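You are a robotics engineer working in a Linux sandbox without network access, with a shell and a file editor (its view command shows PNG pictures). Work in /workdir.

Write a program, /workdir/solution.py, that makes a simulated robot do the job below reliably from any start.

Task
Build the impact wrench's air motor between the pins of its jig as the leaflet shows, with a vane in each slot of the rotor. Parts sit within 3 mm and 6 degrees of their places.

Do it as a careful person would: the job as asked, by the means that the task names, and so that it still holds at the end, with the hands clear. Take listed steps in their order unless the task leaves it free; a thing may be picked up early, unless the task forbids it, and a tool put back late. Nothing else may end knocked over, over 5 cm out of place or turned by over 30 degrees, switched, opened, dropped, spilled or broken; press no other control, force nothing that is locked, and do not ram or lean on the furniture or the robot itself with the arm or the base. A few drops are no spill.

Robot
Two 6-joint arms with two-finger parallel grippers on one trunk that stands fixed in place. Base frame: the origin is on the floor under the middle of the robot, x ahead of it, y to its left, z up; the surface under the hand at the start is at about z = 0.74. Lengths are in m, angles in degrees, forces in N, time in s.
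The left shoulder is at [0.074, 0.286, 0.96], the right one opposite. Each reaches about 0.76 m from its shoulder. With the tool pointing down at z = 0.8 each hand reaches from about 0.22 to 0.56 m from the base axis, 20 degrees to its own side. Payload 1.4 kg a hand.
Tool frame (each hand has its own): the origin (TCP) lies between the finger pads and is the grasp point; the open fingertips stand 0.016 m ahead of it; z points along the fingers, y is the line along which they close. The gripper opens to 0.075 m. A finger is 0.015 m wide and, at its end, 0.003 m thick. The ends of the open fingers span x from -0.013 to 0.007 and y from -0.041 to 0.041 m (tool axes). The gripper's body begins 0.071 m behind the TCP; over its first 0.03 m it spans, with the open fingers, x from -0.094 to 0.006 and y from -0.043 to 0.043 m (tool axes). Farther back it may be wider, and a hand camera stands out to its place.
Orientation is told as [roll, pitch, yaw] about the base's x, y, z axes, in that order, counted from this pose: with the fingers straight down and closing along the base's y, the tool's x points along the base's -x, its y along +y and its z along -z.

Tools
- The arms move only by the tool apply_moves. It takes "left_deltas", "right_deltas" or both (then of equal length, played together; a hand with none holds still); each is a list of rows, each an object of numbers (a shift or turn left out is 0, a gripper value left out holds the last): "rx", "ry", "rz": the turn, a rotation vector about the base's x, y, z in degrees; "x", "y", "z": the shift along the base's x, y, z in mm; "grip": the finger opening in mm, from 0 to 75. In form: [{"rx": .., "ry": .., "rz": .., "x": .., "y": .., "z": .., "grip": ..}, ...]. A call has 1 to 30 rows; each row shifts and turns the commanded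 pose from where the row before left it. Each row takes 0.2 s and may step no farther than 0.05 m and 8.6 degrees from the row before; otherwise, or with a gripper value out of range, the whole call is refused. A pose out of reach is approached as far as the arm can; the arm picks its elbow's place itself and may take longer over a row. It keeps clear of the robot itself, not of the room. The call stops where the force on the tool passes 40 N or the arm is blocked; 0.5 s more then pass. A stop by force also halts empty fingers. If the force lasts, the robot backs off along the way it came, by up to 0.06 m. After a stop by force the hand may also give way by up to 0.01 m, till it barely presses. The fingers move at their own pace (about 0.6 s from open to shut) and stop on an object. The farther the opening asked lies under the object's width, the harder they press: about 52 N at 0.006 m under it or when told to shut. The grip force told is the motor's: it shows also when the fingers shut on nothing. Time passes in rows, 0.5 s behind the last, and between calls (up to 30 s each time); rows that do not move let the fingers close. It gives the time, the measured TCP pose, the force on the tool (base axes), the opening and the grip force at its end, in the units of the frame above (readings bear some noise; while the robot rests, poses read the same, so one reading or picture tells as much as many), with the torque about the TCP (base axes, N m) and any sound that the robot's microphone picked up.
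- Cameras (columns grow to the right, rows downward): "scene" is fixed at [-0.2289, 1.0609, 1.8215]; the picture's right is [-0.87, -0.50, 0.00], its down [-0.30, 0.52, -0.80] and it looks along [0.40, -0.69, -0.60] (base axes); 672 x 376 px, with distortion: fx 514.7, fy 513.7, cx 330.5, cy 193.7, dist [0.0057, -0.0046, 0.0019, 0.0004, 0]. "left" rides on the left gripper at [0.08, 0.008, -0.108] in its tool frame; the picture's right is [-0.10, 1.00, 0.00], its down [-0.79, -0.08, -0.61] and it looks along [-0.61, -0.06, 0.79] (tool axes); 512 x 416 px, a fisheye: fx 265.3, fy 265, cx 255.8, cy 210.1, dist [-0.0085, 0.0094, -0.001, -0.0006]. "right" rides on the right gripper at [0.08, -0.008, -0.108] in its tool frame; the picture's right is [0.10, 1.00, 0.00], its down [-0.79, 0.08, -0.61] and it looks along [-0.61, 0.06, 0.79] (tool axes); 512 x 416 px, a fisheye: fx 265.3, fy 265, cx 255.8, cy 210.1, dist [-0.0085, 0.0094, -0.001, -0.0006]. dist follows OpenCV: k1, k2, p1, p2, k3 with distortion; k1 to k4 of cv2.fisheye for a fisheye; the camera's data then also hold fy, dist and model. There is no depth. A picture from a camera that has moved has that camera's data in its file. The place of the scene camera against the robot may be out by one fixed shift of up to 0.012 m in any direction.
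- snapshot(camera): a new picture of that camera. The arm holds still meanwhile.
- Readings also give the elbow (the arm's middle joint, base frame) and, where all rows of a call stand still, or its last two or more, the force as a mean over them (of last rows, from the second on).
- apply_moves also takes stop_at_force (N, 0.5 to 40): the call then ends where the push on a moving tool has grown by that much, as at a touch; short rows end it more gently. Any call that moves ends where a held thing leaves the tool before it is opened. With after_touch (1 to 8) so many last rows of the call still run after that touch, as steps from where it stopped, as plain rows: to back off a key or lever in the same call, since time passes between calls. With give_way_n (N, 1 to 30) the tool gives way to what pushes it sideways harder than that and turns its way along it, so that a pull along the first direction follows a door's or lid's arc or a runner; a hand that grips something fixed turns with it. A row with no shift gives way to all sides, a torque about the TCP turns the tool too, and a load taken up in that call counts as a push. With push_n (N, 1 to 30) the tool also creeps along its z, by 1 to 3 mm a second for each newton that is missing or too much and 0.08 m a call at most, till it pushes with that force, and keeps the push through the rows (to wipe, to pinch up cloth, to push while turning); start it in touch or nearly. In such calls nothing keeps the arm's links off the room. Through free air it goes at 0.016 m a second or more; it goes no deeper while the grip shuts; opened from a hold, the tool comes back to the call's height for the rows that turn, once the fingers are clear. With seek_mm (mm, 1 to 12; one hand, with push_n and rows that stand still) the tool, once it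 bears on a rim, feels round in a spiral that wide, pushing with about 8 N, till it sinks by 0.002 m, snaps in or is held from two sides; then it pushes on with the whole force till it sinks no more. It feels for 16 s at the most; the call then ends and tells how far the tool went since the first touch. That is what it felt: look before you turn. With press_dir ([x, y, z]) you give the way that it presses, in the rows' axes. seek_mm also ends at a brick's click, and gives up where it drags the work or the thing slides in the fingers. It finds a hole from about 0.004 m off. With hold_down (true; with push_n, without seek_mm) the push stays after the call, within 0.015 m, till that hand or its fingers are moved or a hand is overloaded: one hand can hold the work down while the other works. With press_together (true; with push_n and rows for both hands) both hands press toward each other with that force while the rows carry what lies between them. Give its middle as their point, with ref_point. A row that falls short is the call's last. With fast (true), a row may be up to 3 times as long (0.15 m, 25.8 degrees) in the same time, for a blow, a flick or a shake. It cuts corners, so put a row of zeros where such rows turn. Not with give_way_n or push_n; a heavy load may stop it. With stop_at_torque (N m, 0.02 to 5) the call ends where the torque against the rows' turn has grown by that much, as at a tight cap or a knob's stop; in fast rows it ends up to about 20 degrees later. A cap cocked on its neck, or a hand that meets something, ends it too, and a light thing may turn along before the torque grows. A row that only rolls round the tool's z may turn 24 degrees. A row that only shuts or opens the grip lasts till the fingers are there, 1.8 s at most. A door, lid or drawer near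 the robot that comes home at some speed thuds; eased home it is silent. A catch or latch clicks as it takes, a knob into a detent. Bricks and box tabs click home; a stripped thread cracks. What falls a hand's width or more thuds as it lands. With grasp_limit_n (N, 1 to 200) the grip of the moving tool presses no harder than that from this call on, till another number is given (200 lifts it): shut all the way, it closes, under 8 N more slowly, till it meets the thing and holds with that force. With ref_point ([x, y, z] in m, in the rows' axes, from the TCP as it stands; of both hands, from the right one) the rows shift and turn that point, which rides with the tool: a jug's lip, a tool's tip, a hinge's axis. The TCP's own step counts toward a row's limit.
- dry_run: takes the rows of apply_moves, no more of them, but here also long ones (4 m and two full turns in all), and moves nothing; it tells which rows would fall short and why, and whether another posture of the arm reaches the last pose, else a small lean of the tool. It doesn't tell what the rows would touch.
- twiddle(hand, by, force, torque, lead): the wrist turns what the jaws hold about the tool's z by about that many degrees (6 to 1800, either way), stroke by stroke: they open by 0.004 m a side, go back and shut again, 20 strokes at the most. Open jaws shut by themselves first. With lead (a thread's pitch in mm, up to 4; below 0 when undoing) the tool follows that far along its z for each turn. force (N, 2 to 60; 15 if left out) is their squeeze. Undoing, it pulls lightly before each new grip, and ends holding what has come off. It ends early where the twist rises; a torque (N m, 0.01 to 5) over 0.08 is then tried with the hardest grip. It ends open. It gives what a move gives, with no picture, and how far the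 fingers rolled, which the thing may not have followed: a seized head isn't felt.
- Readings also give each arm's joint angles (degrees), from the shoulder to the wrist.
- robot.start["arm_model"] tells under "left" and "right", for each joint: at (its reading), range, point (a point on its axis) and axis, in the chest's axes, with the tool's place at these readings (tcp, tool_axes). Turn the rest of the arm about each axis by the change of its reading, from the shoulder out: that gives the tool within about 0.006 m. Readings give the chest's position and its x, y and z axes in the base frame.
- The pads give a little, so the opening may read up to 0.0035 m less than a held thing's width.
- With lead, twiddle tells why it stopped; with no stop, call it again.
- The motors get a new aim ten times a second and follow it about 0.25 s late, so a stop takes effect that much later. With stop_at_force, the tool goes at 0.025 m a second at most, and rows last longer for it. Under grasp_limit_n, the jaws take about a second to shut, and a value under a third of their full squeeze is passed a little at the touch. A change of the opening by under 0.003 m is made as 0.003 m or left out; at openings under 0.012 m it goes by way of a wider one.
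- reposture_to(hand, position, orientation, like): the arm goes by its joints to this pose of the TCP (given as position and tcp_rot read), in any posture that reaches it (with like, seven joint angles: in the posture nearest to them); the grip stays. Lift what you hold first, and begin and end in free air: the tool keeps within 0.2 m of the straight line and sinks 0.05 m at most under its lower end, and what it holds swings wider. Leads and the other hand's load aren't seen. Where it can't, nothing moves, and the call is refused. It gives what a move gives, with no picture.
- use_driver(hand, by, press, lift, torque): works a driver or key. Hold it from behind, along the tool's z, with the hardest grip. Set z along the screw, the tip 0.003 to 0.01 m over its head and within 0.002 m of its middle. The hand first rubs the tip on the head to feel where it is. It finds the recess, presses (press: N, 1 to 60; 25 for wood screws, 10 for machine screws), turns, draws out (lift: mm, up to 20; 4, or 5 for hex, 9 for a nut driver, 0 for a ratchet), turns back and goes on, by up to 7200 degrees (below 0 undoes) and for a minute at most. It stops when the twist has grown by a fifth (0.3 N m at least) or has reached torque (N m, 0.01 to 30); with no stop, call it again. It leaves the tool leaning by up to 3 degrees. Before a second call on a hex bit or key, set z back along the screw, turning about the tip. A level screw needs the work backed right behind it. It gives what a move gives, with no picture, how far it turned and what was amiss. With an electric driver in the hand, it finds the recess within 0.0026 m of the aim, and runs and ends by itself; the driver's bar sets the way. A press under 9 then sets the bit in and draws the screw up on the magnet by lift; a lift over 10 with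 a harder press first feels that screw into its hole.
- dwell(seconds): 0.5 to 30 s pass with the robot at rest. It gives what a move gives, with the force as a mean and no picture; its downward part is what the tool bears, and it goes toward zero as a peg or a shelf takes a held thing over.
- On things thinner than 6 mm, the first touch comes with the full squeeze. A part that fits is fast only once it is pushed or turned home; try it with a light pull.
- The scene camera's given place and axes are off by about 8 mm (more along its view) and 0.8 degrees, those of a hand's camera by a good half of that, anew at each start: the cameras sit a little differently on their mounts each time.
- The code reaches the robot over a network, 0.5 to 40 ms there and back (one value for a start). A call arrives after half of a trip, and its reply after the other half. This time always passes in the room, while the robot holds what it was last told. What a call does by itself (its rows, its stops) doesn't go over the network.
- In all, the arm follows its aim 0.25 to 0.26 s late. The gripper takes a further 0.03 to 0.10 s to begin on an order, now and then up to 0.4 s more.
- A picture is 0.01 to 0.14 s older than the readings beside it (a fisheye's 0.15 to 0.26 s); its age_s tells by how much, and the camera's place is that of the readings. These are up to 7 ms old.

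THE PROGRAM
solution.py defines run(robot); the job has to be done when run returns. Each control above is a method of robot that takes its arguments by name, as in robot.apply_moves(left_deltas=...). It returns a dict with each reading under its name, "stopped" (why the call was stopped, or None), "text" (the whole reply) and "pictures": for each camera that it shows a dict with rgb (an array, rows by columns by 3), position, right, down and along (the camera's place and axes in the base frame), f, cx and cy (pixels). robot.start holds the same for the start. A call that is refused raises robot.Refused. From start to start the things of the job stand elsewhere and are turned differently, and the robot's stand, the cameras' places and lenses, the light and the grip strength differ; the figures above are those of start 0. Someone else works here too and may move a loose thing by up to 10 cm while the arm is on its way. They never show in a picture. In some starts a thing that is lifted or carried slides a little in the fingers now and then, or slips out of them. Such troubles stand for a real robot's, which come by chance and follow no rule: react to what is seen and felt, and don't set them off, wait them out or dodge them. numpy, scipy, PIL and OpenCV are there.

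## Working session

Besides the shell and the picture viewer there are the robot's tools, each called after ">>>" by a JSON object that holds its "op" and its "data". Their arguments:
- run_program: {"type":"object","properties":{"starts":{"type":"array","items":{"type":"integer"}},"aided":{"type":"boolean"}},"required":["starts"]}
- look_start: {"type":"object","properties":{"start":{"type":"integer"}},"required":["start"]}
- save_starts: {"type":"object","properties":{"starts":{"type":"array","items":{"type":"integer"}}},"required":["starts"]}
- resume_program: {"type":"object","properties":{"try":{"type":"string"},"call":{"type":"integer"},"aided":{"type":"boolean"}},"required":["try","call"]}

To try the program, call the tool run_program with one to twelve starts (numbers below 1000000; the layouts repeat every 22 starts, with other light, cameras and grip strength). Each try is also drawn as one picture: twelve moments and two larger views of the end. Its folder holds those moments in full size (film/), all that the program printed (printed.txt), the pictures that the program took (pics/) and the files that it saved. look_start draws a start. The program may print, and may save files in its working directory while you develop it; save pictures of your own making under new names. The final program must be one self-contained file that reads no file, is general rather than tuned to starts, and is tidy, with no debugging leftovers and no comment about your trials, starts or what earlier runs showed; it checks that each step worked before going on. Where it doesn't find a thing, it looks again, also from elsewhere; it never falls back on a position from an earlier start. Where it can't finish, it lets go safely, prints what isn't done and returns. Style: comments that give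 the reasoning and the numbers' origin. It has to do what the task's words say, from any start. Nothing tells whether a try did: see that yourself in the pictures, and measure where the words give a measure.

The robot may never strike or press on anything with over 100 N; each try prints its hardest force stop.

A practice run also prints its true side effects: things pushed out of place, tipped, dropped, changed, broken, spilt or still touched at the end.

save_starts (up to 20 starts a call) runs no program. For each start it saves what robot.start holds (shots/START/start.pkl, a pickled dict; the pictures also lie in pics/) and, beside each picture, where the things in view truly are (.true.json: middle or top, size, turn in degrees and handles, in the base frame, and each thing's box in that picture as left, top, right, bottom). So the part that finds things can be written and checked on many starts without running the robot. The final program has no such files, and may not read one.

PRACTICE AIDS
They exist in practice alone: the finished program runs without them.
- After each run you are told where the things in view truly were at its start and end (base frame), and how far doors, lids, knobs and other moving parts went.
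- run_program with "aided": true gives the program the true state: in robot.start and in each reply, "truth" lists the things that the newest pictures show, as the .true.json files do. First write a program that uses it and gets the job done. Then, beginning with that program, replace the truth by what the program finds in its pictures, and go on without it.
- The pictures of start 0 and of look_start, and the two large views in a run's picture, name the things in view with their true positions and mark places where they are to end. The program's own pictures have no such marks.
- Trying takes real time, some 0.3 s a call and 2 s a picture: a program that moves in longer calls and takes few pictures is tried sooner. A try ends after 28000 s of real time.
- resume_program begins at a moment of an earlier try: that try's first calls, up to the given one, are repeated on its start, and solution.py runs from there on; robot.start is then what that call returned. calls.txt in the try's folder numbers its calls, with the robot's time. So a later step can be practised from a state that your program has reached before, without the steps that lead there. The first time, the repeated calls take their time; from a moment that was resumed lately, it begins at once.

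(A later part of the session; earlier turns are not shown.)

```bash
cd /workdir && time python tmp/k2.py 058 059; ls runs | tail -12; grep -n "def locate" -A28 src/*.py | head -60
```

```text
table 80
  old        [0.04 0.47 0.55 0.59] along [0. 0. 0. 0. 0.] across [0. 0. 0.] tool [0. 0. 0.] [0. 0. 0.]
  mix        [0.03 0.59 0.66 0.7 ] along [-1.17  0.49  1.32  2.13  2.56] across [0.13 0.25 0.38] tool [-0.65 -0.06  1.07] [0.36 0.08 0.6 ]
  half       [0.04 0.56 0.63 0.69] along [-0.21  0.38  1.01  1.76  2.11] across [0.09 0.2  0.4 ] tool [-0.54 -0.04  0.89] [0.27 0.08 0.46]
held 82
  old        [0.25 0.44 0.48 0.57] along [0. 0. 0. 0. 0.] across [0. 0. 0.] tool [0. 0. 0.] [0. 0. 0.]
  mix        [0.51 0.52 0.6  0.71] along [0.01 0.38 1.27 3.16 3.77] across [0.15 0.38 0.89] tool [-0.84 -0.11  1.37] [0.47 0.15 0.89]
  half       [0.49 0.51 0.56 0.66] along [0.09 0.27 0.9  1.74 2.7 ] across [0.1  0.28 0.98] tool [-0.55 -0.13  0.79] [0.35 0.17 0.47]
seated 20
  old        [0.55 0.57 0.59 0.62] along [0. 0. 0. 0. 0.] across [0. 0. 0.] tool [0. 0. 0.] [0. 0. 0.]
  mix        [0.55 0.64 0.7  0.73] along [-2.3  -1.11 -0.01  0.96  1.3 ] across [0.14 0.25 0.3 ] tool [-0.03  0.05 -0.04] [0.29 0.14 0.79]
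  half       [0.58 0.65 0.71 0.72] along [-2.3  -1.21 -0.09  0.59  1.33] across [0.11 0.17 0.22] tool [ 0.12  0.02 -0.24] [0.36 0.11 0.83]
058_start449
058_start450
059_start451
059_start452
059_start453
059_start454
059_start455
059_start456
059_start457
059_start458
059_start459
059_start463
src/30_view.py:254:def locate(view, shape, poses, spread, others=(), radius=12, within=180.0):
src/30_view.py-255-    """Like `search`; a round thing may also be turned about its axis by up to `within`."""
src/30_view.py-256-    if not shape.SYMMETRY:
src/30_view.py-257-        return search(view, shape, poses, spread, others, radius)
src/30_view.py-258-    rough = search(view, Only(shape, shape.outline), poses, spread, others, radius)
src/30_view.py-259-    if rough.score < 0.3:
src/30_view.py-260-        return rough
src/30_view.py-261-    spread = covariance(spread) + along(np.zeros(3), 5 * rough.pose.R[:, 2])
src/30_view.py-262-    return best(fit(view, shape, pose, spread, others, (2.5, 2, 1.5, 1.2, 1.2))
src/30_view.py-263-                for pose in spin_to_marks(view, shape, rough.pose, others, within))
src/30_view.py-264-
src/30_view.py-265-
src/30_view.py-266-def measure_mount(picture, told):
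src/30_view.py-267-    """Where a hand's camera truly sits in the tool frame, from the outlines of the open fingers.
src/30_view.py-268-
src/30_view.py-269-    It is off by some millimetres and tenths of a degree. The fingers are tried at several distances,
src/30_view.py-270-    since their two edges are easily mixed up.
src/30_view.py-271-    """
src/30_view.py-272-    view, hand = View(picture), Hand(OPEN)
src/30_view.py-273-    view.pose, hand.solids = told, []
src/30_view.py-274-    spread = [4, 4, 4, 0.45, 0.45, 0.45]
src/30_view.py-275-    starts = [start for depth in (-10, -5, 0, 5, 10)
src/30_view.py-276-              for start in slide_to_edges(view, hand, Pose(depth * told.R[:, 2]), spread, (), 30, 1)]
src/30_view.py-277-    found = best(fit(view, hand, start.pose, spread, (), (6, 4, 3, 2, 1.5, 1.2), Pose()) for start in starts)
src/30_view.py-278-    return Fit(found.pose.inv() @ told, found.score)
src/30_view.py-279-
src/30_view.py-280-
src/30_view.py-281-class Plan:
src/30_view.py-282-    """What some views show of the level plane at one height, as a map with 2 mm cells.
real	0m56.739s
user	0m55.152s
sys	0m1.223s
```

```bash
cd /workdir && cat src/80_moves.py
```

```text
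# ---------------------------------------------------------------- taking things up and setting them down

class Grasps:
    """Ways to hold a thing: tool poses (p, R) in its frame, and what each is worth beforehand.

    `place` gives the middle of the pads' ends for each lean, as (back from the axis, height).
    `width` is what the fingers meet, `opening` how wide they come, `lift` how far up they are clear of it.
    """

    def __init__(self, shape, yaws, leans, places, width, opening, lift, frame=Pose()):
        rows = [(yaw, lean, *place) for yaw in yaws for lean in leans for place in places(lean)]
        self.yaw, self.lean, back, height = np.array(rows, float).T
        self.R = attitude(self.yaw, self.lean)
        self.p = np.outer(height, EZ) - back[:, None] * (attitude(self.yaw, 0) @ -EX) - PAD * self.R[..., 2]
        self.p, self.R = frame @ self.p, frame.R @ self.R
        clear = Hand(opening, whole=True).gap((shape.points - self.p[:, None]) @ self.R).min(1) > 1
        self.worth = np.where(clear, -0.15 * np.abs(self.lean - 15) - 0.5 * np.abs(back), -np.inf)
        self.width, self.opening, self.lift = width, opening, lift
        self.release = min(OPEN, max(width + 9, 13))  # under 12 mm the fingers go by way of a wider opening
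        self.press = 0  # how much lower the hand is sent before it shuts

    def tools(self, pose, which):
        return pose @ self.p[which], pose.R @ self.R[which]

    def holds(self, arm):
        """The pads give a little, so the opening reads less than the width."""
        return max(self.width - 3.5, 0.8) < arm.opening < self.width + 1


def tip_drop(lean):
    """How far the fingers' lowest corner lies below the middle of the pads' ends."""
    return 5 * np.cos(np.radians(lean)) + 6.5 * np.abs(np.sin(np.radians(lean)))


def ring_grasps(shape):
    """Across the outside, away from the notches; an end plate with the fingertips 2 mm above its underside."""
    yaws = [yaw for yaw in range(0, 360, 6) if abs(wrap(yaw - 90, 180)) > 27]
    places = lambda lean: [(0, max(2 + tip_drop(lean), shape.HEIGHT - 13))]
    grasps = Grasps(shape, yaws, range(0, 51, 5), places, 2 * shape.RADIUS, OPEN, 35)
    grasps.worth -= 0.2 * np.maximum(np.abs(wrap(grasps.yaw, 180)) - 40, 0)  # a notch shows best from the front
    grasps.worth -= np.maximum(grasps.lean - 40, 0)  # leaning farther, the camera gets too low to see the top
    return grasps


def shaft_grasps(pose):
    """Of a rotor that stands, all round; of one that lies, with the fingers closing level."""
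    yaws, leans = range(0, 360, 10), range(0, 51, 5)
    if pose.tilt > 20:
        yaws, leans = [heading(-pose.R[2])], range(40, 66, 5)
    grasps = Grasps(Rotor(), yaws, leans, lambda lean: [(0, 52)], 2 * Rotor.SHAFT_R, 34, 30)
    grasps.worth -= np.maximum(grasps.lean - 45, 0)  # leaning farther, the camera gets too low to see into the cylinder
    return grasps


def lying_grasps(shape, pose):
    """Of a round thing that lies: from above, either way round, with the pads' ends a little past its axis.
    First by the body; a rotor then by the shaft, for when its body lies against something;
    last from aslant, which reaches farther."""
    if isinstance(shape, Vane):
        yield lying_vane_grasps(pose, [0, 180], range(-50, 51, 5), (-13, 0, 13))
        yield lying_vane_grasps(pose, [90, 270], range(-50, 51, 5), (-4, 0, 4))
        return
    leans = [side * lean for side in (1, -1) for lean in range(40, 141, 5)]
    holds = [(shape.RADIUS, 2, (14, 20, 26), 24, 45)]
    if isinstance(shape, Rotor):
        holds += [(Rotor.SHAFT_R, 5, (52,), 24, 35), (Rotor.SHAFT_R, 1, (52,), 9, 35)]
    for rolls in ([0], [-15, 15], [-30, 30]):
        for radius, past, heights, spare, lift in holds:
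            places = lambda lean: [(-past * np.sign(lean), height) for height in heights]
            yaws = heading(pose.R[2]) + np.add.outer([0, 180], rolls).ravel()
            grasps = Grasps(shape, yaws, leans, places, 2 * radius, min(OPEN, 2 * radius + spare), lift)
            grasps.worth += 0.15 * (np.abs(grasps.lean - 15) - np.abs(np.abs(grasps.lean) - 90))
            yield grasps


def vane_grasps(most_lean):
    """By the faces, at the top, so that most of it can go into its slot."""
    places = lambda lean: [(back, Vane.HEIGHT - 5) for back in (-4.5, -3, -1.5, 0, 1.5, 3)]
    return Grasps(Vane(), [0, 180], range(5, most_lean + 1, 5), places, 2 * Vane.HALF_Y, 24, 28)


def lying_vane_grasps(pose, yaws, leans, backs):
    """The yaws count from the way that its lower end points.
    It may be only 3 mm high, so the fingertips are pressed onto what it lies on."""
    corners = pose @ Vane().solids[0].corners
    under = upright(np.r_[corners.mean(0)[:2], corners[:, 2].min()], heading(-pose.R[:, 2]))
    width = np.ptp(corners @ level(under.yaw + yaws[0] + 90))
    places = lambda lean: [(back, 2 + tip_drop(lean)) for back in backs]
    grasps = Grasps(Vane(), yaws, leans, places, width, max(width + 8, 14), 25, pose.inv() @ under)
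    grasps.release, grasps.press = max(width + 3, 13), 7
    return grasps


class Move:
    """A plan: this arm takes the thing with the tool at `grasp` in the thing's frame, and brings it to `goal`."""

    def __init__(self, arm, thing, grasps, which, goal, merit):
        self.arm, self.thing, self.grasps, self.goal, self.merit = arm, thing, grasps, goal, merit
        self.grasp = Pose(grasps.p[which], grasps.R[which])


class Handling(Bench):
    def rate(self, arm, thing, grasps, poses, which, openings, lift):
        """How well the grasps `which` (columns) suit a thing at each of some poses (rows)."""
        merits = np.full((len(poses), len(which)), -np.inf)
        if which.any():
            p, R = (np.concatenate(parts) for parts in zip(*(grasps.tools(pose, which) for pose in poses)))
            merits[:, which] = self.ease(arm, p, R, openings, [0, lift], self.known(thing)).reshape(len(poses), -1)
        return merits

    def taking(self, arm, thing, grasps, starts, which):
        """The camera, too, should have a free view of the thing."""
        which = which & (grasps.worth > -np.inf)
        merits = grasps.worth + self.rate(arm, thing, grasps, starts, which, [grasps.opening], grasps.lift + 10)
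        eyes, top = grasps.p + grasps.R @ arm.mount.p, EZ * thing.shape.HEIGHT
        return merits - [40 * hidden(start @ eyes, start @ top, self.known(thing), 0) for start in starts]

    def setting(self, arm, thing, grasps, goals, which):
        lift = 40 if thing.holder is self.jig else max(grasps.lift, OVER_ALL - lowest(thing.shape, goals[0]))
        return self.rate(arm, thing, grasps, goals, which, [grasps.width, grasps.release], lift)

    def plan(self, thing, grasps, goals, worths=0.0):
        """The best move of a thing to one of these goals, or None."""
        # Away from the jig, heights are seen to some mm only.
        start, moves = max(thing.pose, on_table(thing.shape, thing.pose), key=lambda pose: pose.p[2]), []
        for arm in self.arms:
            taking = self.taking(arm, thing, grasps, [start], True)[0]
            merits = self.setting(arm, thing, grasps, goals, taking > -np.inf) + taking + np.reshape(worths, (-1, 1))
            goal, grasp = np.unravel_index(merits.argmax(), merits.shape)
            moves.append(Move(arm, thing, grasps, grasp, goals[goal], merits.max()))
        return max((move for move in moves if move.merit > -np.inf), key=lambda move: move.merit, default=None)

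    def plan_stopover(self, thing, grasps, stops, later_grasps, goals):
        """A move to one of these poses on the table; best to one from which a single move leads to a goal."""
        onward = np.full(len(stops), -100.0)
        for arm in self.arms:
            setting = self.setting(arm, thing, later_grasps, goals, later_grasps.worth > -np.inf).max(0)
            taking = self.taking(arm, thing, later_grasps, stops, setting > -np.inf)
            onward = np.maximum(onward, (taking + setting).max(1))
        return self.plan(thing, grasps, stops, onward)

    def close_on(self, move):
        """Brings the fingers around a thing, looking at it on the way, and shuts them."""
        arm, thing, grasps = move.arm, move.thing, move.grasps
        planned, name = thing.pose, thing.shape.NAME
        self.travel(arm, (thing.pose @ move.grasp).moved(EZ * grasps.lift))
        arm.fingers(grasps.opening)
        for lift, within in ((10, 0), (0, 1.3), (0, 1.3), (0, 2), (0, 2.8), (None, 4)):
            view = self.look(arm)
            if not self.see(view, thing, 8 if lift else 4) or np.abs(thing.pose.minus(planned)).max() > 15:
                raise Trouble(f"the {name} is not where it was")
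            # To follow a fallen thing's turn about its axis would only tilt the fingers' line.
            level_R = turn_onto(planned.R[:, 2], thing.pose.R[:, 2]) @ planned.R
            target = Pose(thing.pose.p, level_R if planned.tilt > 10 else thing.pose.R) @ move.grasp
            miss = np.abs(target.minus(view.tool))
            if miss[:3].max() < within and miss[3:].max() < max(within, 3):
                break
            if lift is None or arm.reading.p[2] > arm.aim.p[2] + 9:
                raise Trouble(f"the hand doesn't get to the {name}")
            if lift:
                arm.move(target.moved(EZ * lift))
            else:
                arm.come_down(target)
        if grasps.press:
            arm.move(arm.goal.moved(-EZ * grasps.press), pace=2)
        for opening in (grasps.release, grasps.release, grasps.opening):  # fingers that stop short get a new try
            arm.fingers(0)
            if grasps.holds(arm):
                break
            arm.fingers(opening)
        else:
            raise Trouble(f"the fingers missed the {name}")
        # The pads have centred it between them.
        grip = view.tool.inv() @ thing.pose
        if grasps.press:  # and its underside is level with the fingertips
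            tool = view.tool.moved(EZ * (lowest(thing.shape, thing.pose) - lowest(Hand(0), view.tool)))
            grip = tool.inv() @ thing.pose
        arm.held, arm.squeezed = thing, arm.opening
        thing.grip = grip.moved(-EY * (grip @ (EZ * (move.grasp @ (EZ * PAD))[2]))[1])

    def pick(self, move):
        self.close_on(move)
        move.thing.holder = None
        move.arm.move(move.arm.goal.moved(EZ * (move.grasps.lift + 10)), pace=6)

    def let_go(self, move):
        arm, thing = move.arm, move.thing
        thing.pose, thing.grip, arm.held = arm.goal @ thing.grip, None, None
        arm.fingers(move.grasps.release)
        arm.move(arm.goal.moved(EZ * move.grasps.lift), pace=6)

    def set_down(self, move, pose):
        """On the table. The aim lies 3 mm too low, so that the thing surely bears on it."""
        arm, thing = move.arm, move.thing
        self.travel(arm, pose.moved(EZ * 15) @ thing.grip.inv())
        self.look(arm)
        arm.move(pose.moved(-EZ * 3) @ thing.grip.inv(), pace=3)
        self.let_go(move)
        thing.pose = pose

    def miss(self, arm, base, target, load_free=True):
        """How far the held thing is from a pose in the frame of the thing `base`, along that pose's axes."""
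        view = self.look(arm, load_free)
        # A low hand may hide the rotor, whose place the jig tells as well.
        if not self.see(view, base) and not (base.holder and view.anchored):
            raise Trouble(f"the {base.shape.NAME} is not to be seen")
        return ((base.pose @ target).inv() @ view.tool @ arm.held.grip).minus(Pose())

    def align(self, arm, base, target, within):
        """Brings the held thing to a pose in free air; `within` is what will do along its x and y."""
        slacks = []
        for attempt in range(6):
            arm.come_down(base.pose @ target @ arm.held.grip.inv())
            miss = self.miss(arm, base, target)
            if arm.reading.p[2] > arm.aim.p[2] + 5:  # in free air the tool comes to rest 4 mm above its aim at the most
                raise Trouble(f"the {arm.held.shape.NAME} bears on something")
            if (np.abs(miss) < np.r_[within, 1.5, 1, 1, 1.5] * (1 + 0.2 * attempt)).all():
                return
            slacks.append(arm.slack)
            arm.slack = np.mean(slacks, axis=0)  # part of each miss is chance, which the next one won't repeat
        if np.abs(miss).max() > 2.5:
            raise Trouble(f"the hand doesn't bring the {arm.held.shape.NAME} to its place")

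    def lower(self, arm, base, target, wiggle=()):
        """Lowers the held thing to a pose; tells how far from that it stays, along the pose's axes.

        The arm gives by about 1 mm per newton up and down, so a thing that stands on a rim bears on it lightly,
        and a wiggle (shifts along the thing's x and y, and turns about its z) lets it find the opening.
        An outstretched arm that gives also slides outward, by up to 0.8 mm for each mm.
        """
        steps = [(0, 0, 0), *wiggle, (0, 0, 0)]
        poses = [base.pose @ target @ upright((x, y, 0), yaw) @ arm.held.grip.inv() for x, y, yaw in steps]
        arm.move(*poses, pace=4, turning=2)
        slack = arm.slack
        miss = self.miss(arm, base, target, load_free=False)[:3]
        arm.slack = slack  # what holds the thing back is no error of the arm's
        if np.hypot(*miss[:2]) > 4.5 + 0.6 * max(miss[2], 0):
            raise Trouble(f"the {arm.held.shape.NAME} has gone down beside its place")
        return miss

    def enter(self, arm, base, rim, within, *patterns):
        """Starts the held thing into an opening; `rim` is its pose where it meets that.
        Pictures tell least about the distance from the camera, so later tries aim a little nearer and farther."""
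        for size, farther in ((4, 0), (5, -1.5), (6, 1.5)):
            sight = unit((base.pose @ rim.p - arm.goal @ arm.mount.p) * [1, 1, 0])
            aim = rim.moved(farther * sight @ base.pose.R)
            self.align(arm, base, aim.moved(EZ * 3), within)
            slid = np.zeros(3)
            for wiggle in [np.zeros((0, 3))] + [pattern(size) for pattern in patterns]:
                miss = self.lower(arm, base, aim.moved(-EZ * 7), wiggle - slid)
                if miss[2] < 3.5:
                    return
                slid = miss * [1, 1, 0]
        raise Trouble(f"the {arm.held.shape.NAME} doesn't go in")

    def seat(self, arm, base, goal):
        """Lowers the held thing till it is at its goal; each further try aims lower, and so presses harder."""
        for beyond, wiggle in ((0, ()), (3, ()), (3, spiral(2.5)), (6, spiral(4))):
            if self.lower(arm, base, goal.moved(-EZ * beyond), wiggle)[2] < 2.5 + beyond:
                return
        raise Trouble(f"the {arm.held.shape.NAME} doesn't go down to its seat")


def spiral(size):
    """Friction and backlash swallow the first 2 mm of a wiggle."""
    return [(*(radius * level(36 * step)[:2]), 0.6 * radius * np.sin(0.4 * step))
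            for step, radius in enumerate(np.linspace(1.5, size, int(10 * size)))]


def lengthwise(size):
    return [(x, 0, 0) for x, _, _ in spiral(size)]


def crosswise(size):
    return [(0, y, 0) for _, y, _ in spiral(size)]


def twist(size):
    return [(0, 0, share * size) for share in (0.5, -0.5, 1, -1)]
```

```bash
cd /workdir && cat src/90_job.py
```

```text
# ---------------------------------------------------------------- the job

SLOTS = range(0, 360, 60)  # the slots' headings in the rotor's frame
WAYS = (30, -30, 90, -90, 150, -150)  # and in the room, as the leaflet shows them; the roomiest first
# A vane is let go at one of these depths, as the shaft and the pins allow; at the last, the fingertips are just
# over the rotor. It drops the rest of the way, and the farther that is, the more it may bounce outward.
VANE_DEPTHS = np.array([15, 19, 22, 25])


def room_in_slot(way):
    """How much play a vane has between the hub and the cylinder's wall, in a slot with this heading."""
    return Cylinder.BORE + Cylinder.BORE_AT[1] * np.cos(np.radians(way)) - Rotor.SLOT_R - 2 * Vane.HALF_X


def crept(off_hub, angle, way):
    """How far a vane lies off the hub once the rotor has turned by this angle and its slot has this heading.
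    It creeps outward by some 0.8 mm in 60 degrees, till the cylinder's wall pushes it back, a little askew."""
    return min(off_hub + 0.8 * abs(angle) / 60, room_in_slot(way) - 0.4)


def in_slot(way, depth, flip):
    """A vane's pose over the rotor's origin, with its lower end at the hub.
    Where there is room, its top leans outward, which keeps the fingers off the shaft."""
    corner = Pose(Rotor.SLOT_R * EX + EZ * (Rotor.HEIGHT - depth), turn(EY * (5 if room_in_slot(way) > 3 else 0)))
    return upright((0, 0, 0), way) @ corner @ upright(Vane.HALF_X * EX, flip)


class Job(Handling):
    def __init__(self, robot):
        super().__init__(robot)
        self.stack = [self.black, self.cylinder, self.rotor, self.bronze]  # in the leaflet's order
        self.off_hub = dict.fromkeys(SLOTS)  # how far each slot's vane lies out; None while it has none
        self.setbacks = dict.fromkeys(WAYS, 0)  # how often a vane hasn't gone into a slot with this heading
        self.turned = 0  # the rotor, in all
        self.move = None  # the latest one
        self.in_doubt = True

    @property
    def empty(self):
        return [slot for slot in SLOTS if self.off_hub[slot] is None]

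    def missing(self):
        """What is left to do, in order."""
        names = [part.shape.NAME for part in self.stack if part.holder is not self.jig]
        return names[:-1] + ["vane"] * len(self.empty) + names[-1:]

    def step(self):
        if self.in_doubt:
            self.take_stock()
            return
        part = next(part for part in self.stack if part.holder is not self.jig)
        if part is self.rotor:
            self.fit_rotor()
        elif part is not self.bronze:
            self.fit_ring(part)
        elif self.empty:
            self.fit_next_vane()
        elif self.ready_to_close():
            self.fit_ring(part)

    def take_stock(self):
        """Finds out afresh whether the part last handled is in the jig, and where the rest is."""
        if self.move:
            self.move.arm.failed_at.append(self.move.arm.goal)
        self.free_hands()
        if self.move and self.move.thing in self.stack:
            part, views = self.move.thing, []
            part.holder = None
            while len(views) < 2 and not part.holder:
                views.append(self.inspect(np.zeros(3), views))
                self.see_seated(views[-1], part)
        if self.move and self.rotor.holder and self.move.thing is not self.bronze:
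            self.check_slots(SLOTS, [])
        self.move = None
        self.survey()
        self.in_doubt = False

    def free_hands(self):
        """A rotor that was being turned stays in the jig;
        a vane, which would fall over on the table, goes back into the rack."""
        if not self.move:
            return
        move, thing = self.move, self.move.thing
        self.picture(move.arm)
        if not move.arm.held:
            if move.arm.opening < move.grasps.release - 2:  # they may have been stopped while they shut on it
                move.arm.fingers(move.grasps.release)
            return
        if thing in self.vanes and thing.pose.tilt < 10:
            rim = Pose(np.r_[thing.seat[:2], Rack.HEIGHT])
            stages = [(self.enter, rim, (0.6, 0.3), crosswise, lengthwise), (self.seat, Pose(thing.seat))]
            with suppress(Trouble):
                self.put_in(move, self.rack, rim.moved(EZ * 25), stages)
                thing.holder = self.rack
        if thing.holder:
            self.let_go(move)
        elif move.arm.held:
            spot = next(iter(self.free_spots(35, thing.pose.p, 1)), thing.pose.p)
            self.set_down(move, on_table(thing.shape, Pose(spot, thing.pose.R)))

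    def take(self, move, name):
        if not move:
            raise Trouble(f"no hand can bring the {name} to its place")
        self.move = move
        self.pick(move)

    def fetch(self, part, grasps_at, goals, worths=0.0):
        """Takes up a part for one of these goals; where no single move will do, it is first set down anew."""
        for _ in range(3):
            move = self.plan(part, grasps_at(part.pose), goals, worths)
            if move:
                break
            self.rearrange(part, grasps_at, goals)
        self.take(move, part.shape.NAME)
        return move

    def rearrange(self, part, grasps_at, goals):
        """Turns a part on the table, or moves it to a free place, to where a hand gets it better.
        A rotor or a vane that lies stays so, since it would hardly stand; a ring is stood up."""
        stays = not isinstance(part.shape, Ring) and part.pose.tilt > 20
        lies = stays or part.pose.tilt > 50
        flat = turn_onto(part.pose.R[:, 2], unit(part.pose.R[:, 2] * [1, 1, 0]) if stays else EZ) @ part.pose.R
        on_edge = part in self.vanes and abs(flat[2, 0]) > 0.7
        if on_edge:  # let go aslant, with the lower finger just over the table, it falls flat
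            flat = flat @ turn(EZ * 40)
        if lies:
            spots = self.free_spots(42, -EX * 130, 10 if stays else 4)
        else:
            spots = [part.pose.p] + self.free_spots(42, part.pose.p, 2)
        poses = [Pose(spot, turn(EZ * yaw) @ flat) @ Pose(-EZ * part.shape.HEIGHT / 2)
                 for spot in spots for yaw in range(0, 360, 15 if stays else 45)]
        stops = [on_table(part.shape, pose).moved(EZ * 9 * on_edge) for pose in poses]
        move = None
        for grasps in lying_grasps(part.shape, part.pose) if lies else [grasps_at(part.pose)]:
            move = move or stops and self.plan_stopover(part, grasps, stops, grasps_at(stops[0]), goals)
        self.take(move, part.shape.NAME)
        self.set_down(move, move.goal)
        if part in self.vanes:
            self.find_vane(part, [part.pose @ Pose(EZ * Vane.HEIGHT / 2)])
        elif not self.see(self.look(move.arm), part, 8, 180):
            raise Trouble(f"the {part.shape.NAME} didn't stay where it was put")

    def put_in(self, move, base, above, stages):
        """Carries the held thing to a pose above its place, and takes it through the stages of going in."""
        for tries_left in (2, 1, 0):
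            try:
                self.travel(move.arm, base.pose @ above @ move.thing.grip.inv())
                self.look(move.arm)
                for stage, *arguments in stages:
                    stage(move.arm, base, *arguments)
                return
            except Trouble:
                if not (tries_left and move.arm.held):
                    raise

    def leave(self, move):
        self.let_go(move)
        move.thing.pose = move.goal
        if not self.see_seated(self.look(move.arm), move.thing, 15):
            raise Trouble(f"the {move.thing.shape.NAME} is not to be seen at its place")

    def fit_ring(self, ring):
        # The leaflet has the cylinder's thick wall on the label's side.
        goals = [upright(ring.seat, yaw) for yaw in range(-90, 270, ring.shape.SYMMETRY)]
        move = self.fetch(ring, lambda pose: ring_grasps(ring.shape), goals)
        rim = Pose(EZ * Jig.PIN_TOP, move.goal.R)
        stages = [(self.enter, rim, (0.6, 0.6), twist, spiral), (self.seat, move.goal)]
        self.put_in(move, self.jig, rim.moved(EZ * 12), stages)
        self.leave(move)

    def fit_rotor(self):
        """Its body goes into the middle of the bore, then its stub into the black plate."""
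        yaws = np.arange(0, 360, 10)
        goals = [upright(self.rotor.seat, yaw) for yaw in yaws]
        move = self.fetch(self.rotor, shaft_grasps, goals, 8 * (yaws % 60 == WAYS[0]))
        rim = move.goal.moved(EX * Cylinder.BORE_AT[1] + EZ * Cylinder.HEIGHT)
        self.put_in(move, self.jig, rim.moved(EZ * (Jig.PIN_TOP + 10 - ON_CYLINDER)),
                    [(self.enter, rim, (1, 1), spiral), (self.seat, rim.moved(-EZ * 20)),
                     (self.enter, move.goal.moved(EZ * Rotor.STUB), (0.5, 0.5), spiral), (self.seat, move.goal)])
        self.leave(move)

    def turn_rotor(self, angle):
        """By this angle or, where no hand can do that in one go, by a part of it."""
        rotor, shares = self.rotor, np.array([1, 0.5, 0.25])
        goals = [rotor.pose.moved(by=EZ * share * np.clip(angle, -70, 70)) for share in shares]
        move = self.plan(rotor, shaft_grasps(rotor.pose), goals, 30 * shares)
        if not move:
            raise Trouble("no hand can turn the rotor")
        self.move, angle = move, wrap(move.goal.yaw - rotor.pose.yaw)
        self.close_on(move)
        start = move.arm.goal @ rotor.grip
        # The vanes creep outward the less, the brisker the turn.
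        # They trail askew; a little too far and back straightens them.
        beyond = angle + 3 * np.sign(angle)
        steps = [*np.linspace(0, beyond, 2 + int(abs(beyond) / 8)), beyond, beyond, angle]
        move.arm.move(*(start.moved(by=EZ * step) @ rotor.grip.inv() for step in steps), turning=8.3)
        self.turned += abs(angle)
        for slot in set(SLOTS).difference(self.empty):
            self.off_hub[slot] = crept(self.off_hub[slot], angle, move.goal.yaw + slot)
        self.leave(move)

    def stop_at(self, turns):
        """The rotor's yaw so many slots on from the nearest one that the leaflet shows."""
        return round(self.rotor.pose.yaw + wrap(WAYS[0] - self.rotor.pose.yaw, 60)) + 60 * turns

    def turn_to_stop(self, turns, within):
        angle = self.stop_at(turns) - self.rotor.pose.yaw
        for attempt in range(8 + 4 * abs(turns)):
            if abs(angle) < within + min(0.5 * attempt, 2):
                return
            before = self.rotor.pose.yaw
            self.turn_rotor(angle)
            angle -= wrap(self.rotor.pose.yaw - before)
        raise Trouble("the rotor doesn't follow the hand")

    def foresee(self, turns, ways):
        """The cost of turning the rotor by so many slots, each empty one being filled when it last has one of these
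        headings, and those fillings in their order. A vane's place is 0.5 mm off the hub, give or take 3 mm; from
        2.3 mm on, it costs. So does each turn, ever more, so that the turning comes to an end."""
        cost, fillings = 0.15 * 1.1 ** (self.turned / 60) * abs(turns), []
        stops = np.sign(turns) * np.arange(abs(turns) + 1)
        for slot, off_hub in self.off_hub.items():
            passed, first = wrap(self.stop_at(stops) + slot), 0
            if off_hub is None:
                if not np.isin(passed, ways).any():
                    return np.inf, []
                first, off_hub = np.flatnonzero(np.isin(passed, ways))[-1], 1.2  # as far as it tends to bounce
                fillings.append((stops[first], passed[first], slot))
            for k, way in enumerate(passed[first:]):
                off_hub = crept(off_hub, 60 * (k > 0), way)
            cost += max(off_hub - 2.3, 0) ** 2
        return cost, sorted(fillings, key=lambda filling: (abs(filling[0]), WAYS.index(filling[1])))

    def best_turns(self, ways=()):
        return min(range(-5, 6), key=lambda turns: self.foresee(turns, ways)[0])

    def bring_slot(self, ways):
        """Turns the empty slot that is best filled next to one of these headings; tells to which, and the slot."""
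        turns, way, slot = self.foresee(self.best_turns(ways), ways)[1][0]
        self.turn_to_stop(turns, 3.5)
        return way, slot

    def plan_vane(self, vane, way):
        """Into a slot with this heading in the room. Depth counts the more, the more room there is to bounce."""
        goals = [Pose(self.rotor.pose.p) @ in_slot(way, depth, flip) for depth in VANE_DEPTHS for flip in (0, 180)]
        # From the side, a low hand hides too much of the rotor.
        grasps = vane_grasps(35 if abs(wrap(way - 90, 180)) < 30 else 50)
        return self.plan(vane, grasps, goals, 0.7 * min(room_in_slot(way), 5) * VANE_DEPTHS.repeat(2))

    def choose_slot(self, vane):
        """At one of the headings that a hand can bring the vane to, leaving out those that keep giving trouble."""
        ways = [way for way in WAYS if self.plan_vane(vane, way)]
        while ways:
            fewest = min(map(self.setbacks.get, ways))
            way, slot = self.bring_slot([way for way in ways if self.setbacks[way] <= fewest + 1])
            move = self.plan_vane(vane, self.rotor.pose.yaw + slot)
            if move:
                return move, way, slot
            ways.remove(way)
        raise Trouble("no hand can bring the vane to a slot")

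    def fit_next_vane(self):
        """It goes to the end of the queue, so that the others come first if this one gives trouble."""
        if not self.vanes:
            raise Trouble("a vane is not to be found")
        vane = self.vanes.pop(0)
        self.vanes.append(vane)
        if not vane.pose:
            self.survey()
            spots = likely_spots(self.overview, vane.shape, self.known())
            spots.sort(key=lambda spot: np.linalg.norm((spot.p - vane.last.p)[:2]))
            self.find_vane(vane, spots + [self.rack.pose @ Pose(vane.seat)])
        move, slot = self.fit_standing_vane(vane) if vane.pose.tilt < 10 else self.fit_lying_vane(vane)
        self.let_go(move)
        vane.lose()
        self.check_slots([slot], [self.look(move.arm)])
        if slot in self.empty:
            raise Trouble("the vane is not to be seen in its slot")
        self.vanes.remove(vane)

    def fit_standing_vane(self, vane):
        rotor = self.rotor
        move, way, slot = self.choose_slot(vane)
        goal = upright(rotor.pose.p, rotor.pose.yaw).inv() @ move.goal
        self.take(move, "vane")
        play = min(room_in_slot(way) / 2, 2)
        rim = goal.moved(play * level(slot) + EZ * (Rotor.HEIGHT - goal.p[2]))
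        patterns = (crosswise, lengthwise) if play > 1 else (lengthwise, crosswise)
        stages = [(self.enter, rim, (min(play, 1), 0.3), *patterns), (self.seat, rim.moved(-EZ * 13)),
                  (self.lower, goal.moved(-1.5 * level(slot)))]  # so that it surely meets the hub
        self.setbacks[way] += 1
        self.put_in(move, rotor, rim.moved(EZ * 25), stages)
        self.setbacks[way] -= 1
        return move, slot

    def fit_lying_vane(self, vane):
        """Lying flat, it can only be had by its edges. The hand takes it leaning backward as far as the table lets it,
        and brings it upright by leaning forward. A finger then goes between it and the shaft, so it needs room."""
        rotor, way = self.rotor, min(WAYS[:2], key=self.setbacks.get)
        self.setbacks[way] += 1
        _, slot = self.bring_slot([way])
        base, radius = upright(rotor.pose.p, rotor.pose.yaw), Rotor.SLOT_R + Vane.HALF_X + 0.7 * room_in_slot(way)
        place = radius * level(slot) + EZ * (Rotor.HEIGHT - VANE_DEPTHS[0])
        goals = [base @ upright(place, slot + flip) for flip in (0, 180)]
        move = self.fetch(vane, lambda pose: lying_vane_grasps(pose, [180], [-30], [-13]), goals)
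        goal = base.inv() @ move.goal
        # The low camera tells its place across the slot poorly; set on short of that, it slides in as the arm gives.
        rim = goal.moved(EZ * VANE_DEPTHS[0] + 3 * unit((goal @ move.grasp.p - goal.p) * [1, 1, 0]))
        stages = [(self.enter, rim, (1, 0.6), crosswise, lengthwise), (self.seat, goal)]
        self.put_in(move, rotor, rim.moved(EZ * 25), stages)
        self.setbacks[way] -= 1
        return move, slot

    def ready_to_close(self):
        """A last look at what the bronze plate is to cover. Vanes that lie far out are first turned along the
        cylinder's thick wall, which pushes them back."""
        self.turn_to_stop(self.best_turns(), 2)
        self.check_slots(SLOTS, [])
        self.turn_to_stop(0, 3)
        return not self.empty and self.best_turns() == 0

    def check_slots(self, slots, views):
        """Notes how the vanes lie in these slots. The shaft or a pin hides one of them from each side."""
        unseen, rotor = set(slots), self.rotor
        for k in range(9):
            if k in (5, 7):
                if unseen.isdisjoint(self.empty):  # a vane that has been seen is not worth a turn
                    return
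                self.turn_rotor(25)
            if k == len(views):
                views.append(self.inspect(rotor.seat, views[-2:]))
            if not self.see(views[k], rotor):
                continue
            for slot in sorted(unseen):
                pose = rotor.pose @ upright((0, 0, 0), slot)
                if slot_shows(views[k], pose, self.known(self.cylinder)):
                    unseen.remove(slot)
                    self.off_hub[slot] = vane_off_hub(views[k], pose)
            if not unseen:
                return
        raise Trouble("the rotor's slots are not to be seen")


def run(robot):
    job, troubles = Job(robot), []
    while job.missing() and troubles.count(len(job.missing())) < 8:
        try:
            job.step()
        except (Trouble, robot.Refused) as trouble:
            print(f"{trouble}; looking again")
            troubles.append(len(job.missing()))
            job.in_doubt = True
    for last_step in [job.free_hands] + [arm.park for arm in job.arms]:
        for _ in range(3):
            try:
                last_step()
                break
            except (Trouble, robot.Refused) as trouble:
                print(trouble)
    print("not done: " + ", ".join(job.missing()) if job.missing() else "the air motor is built")
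```

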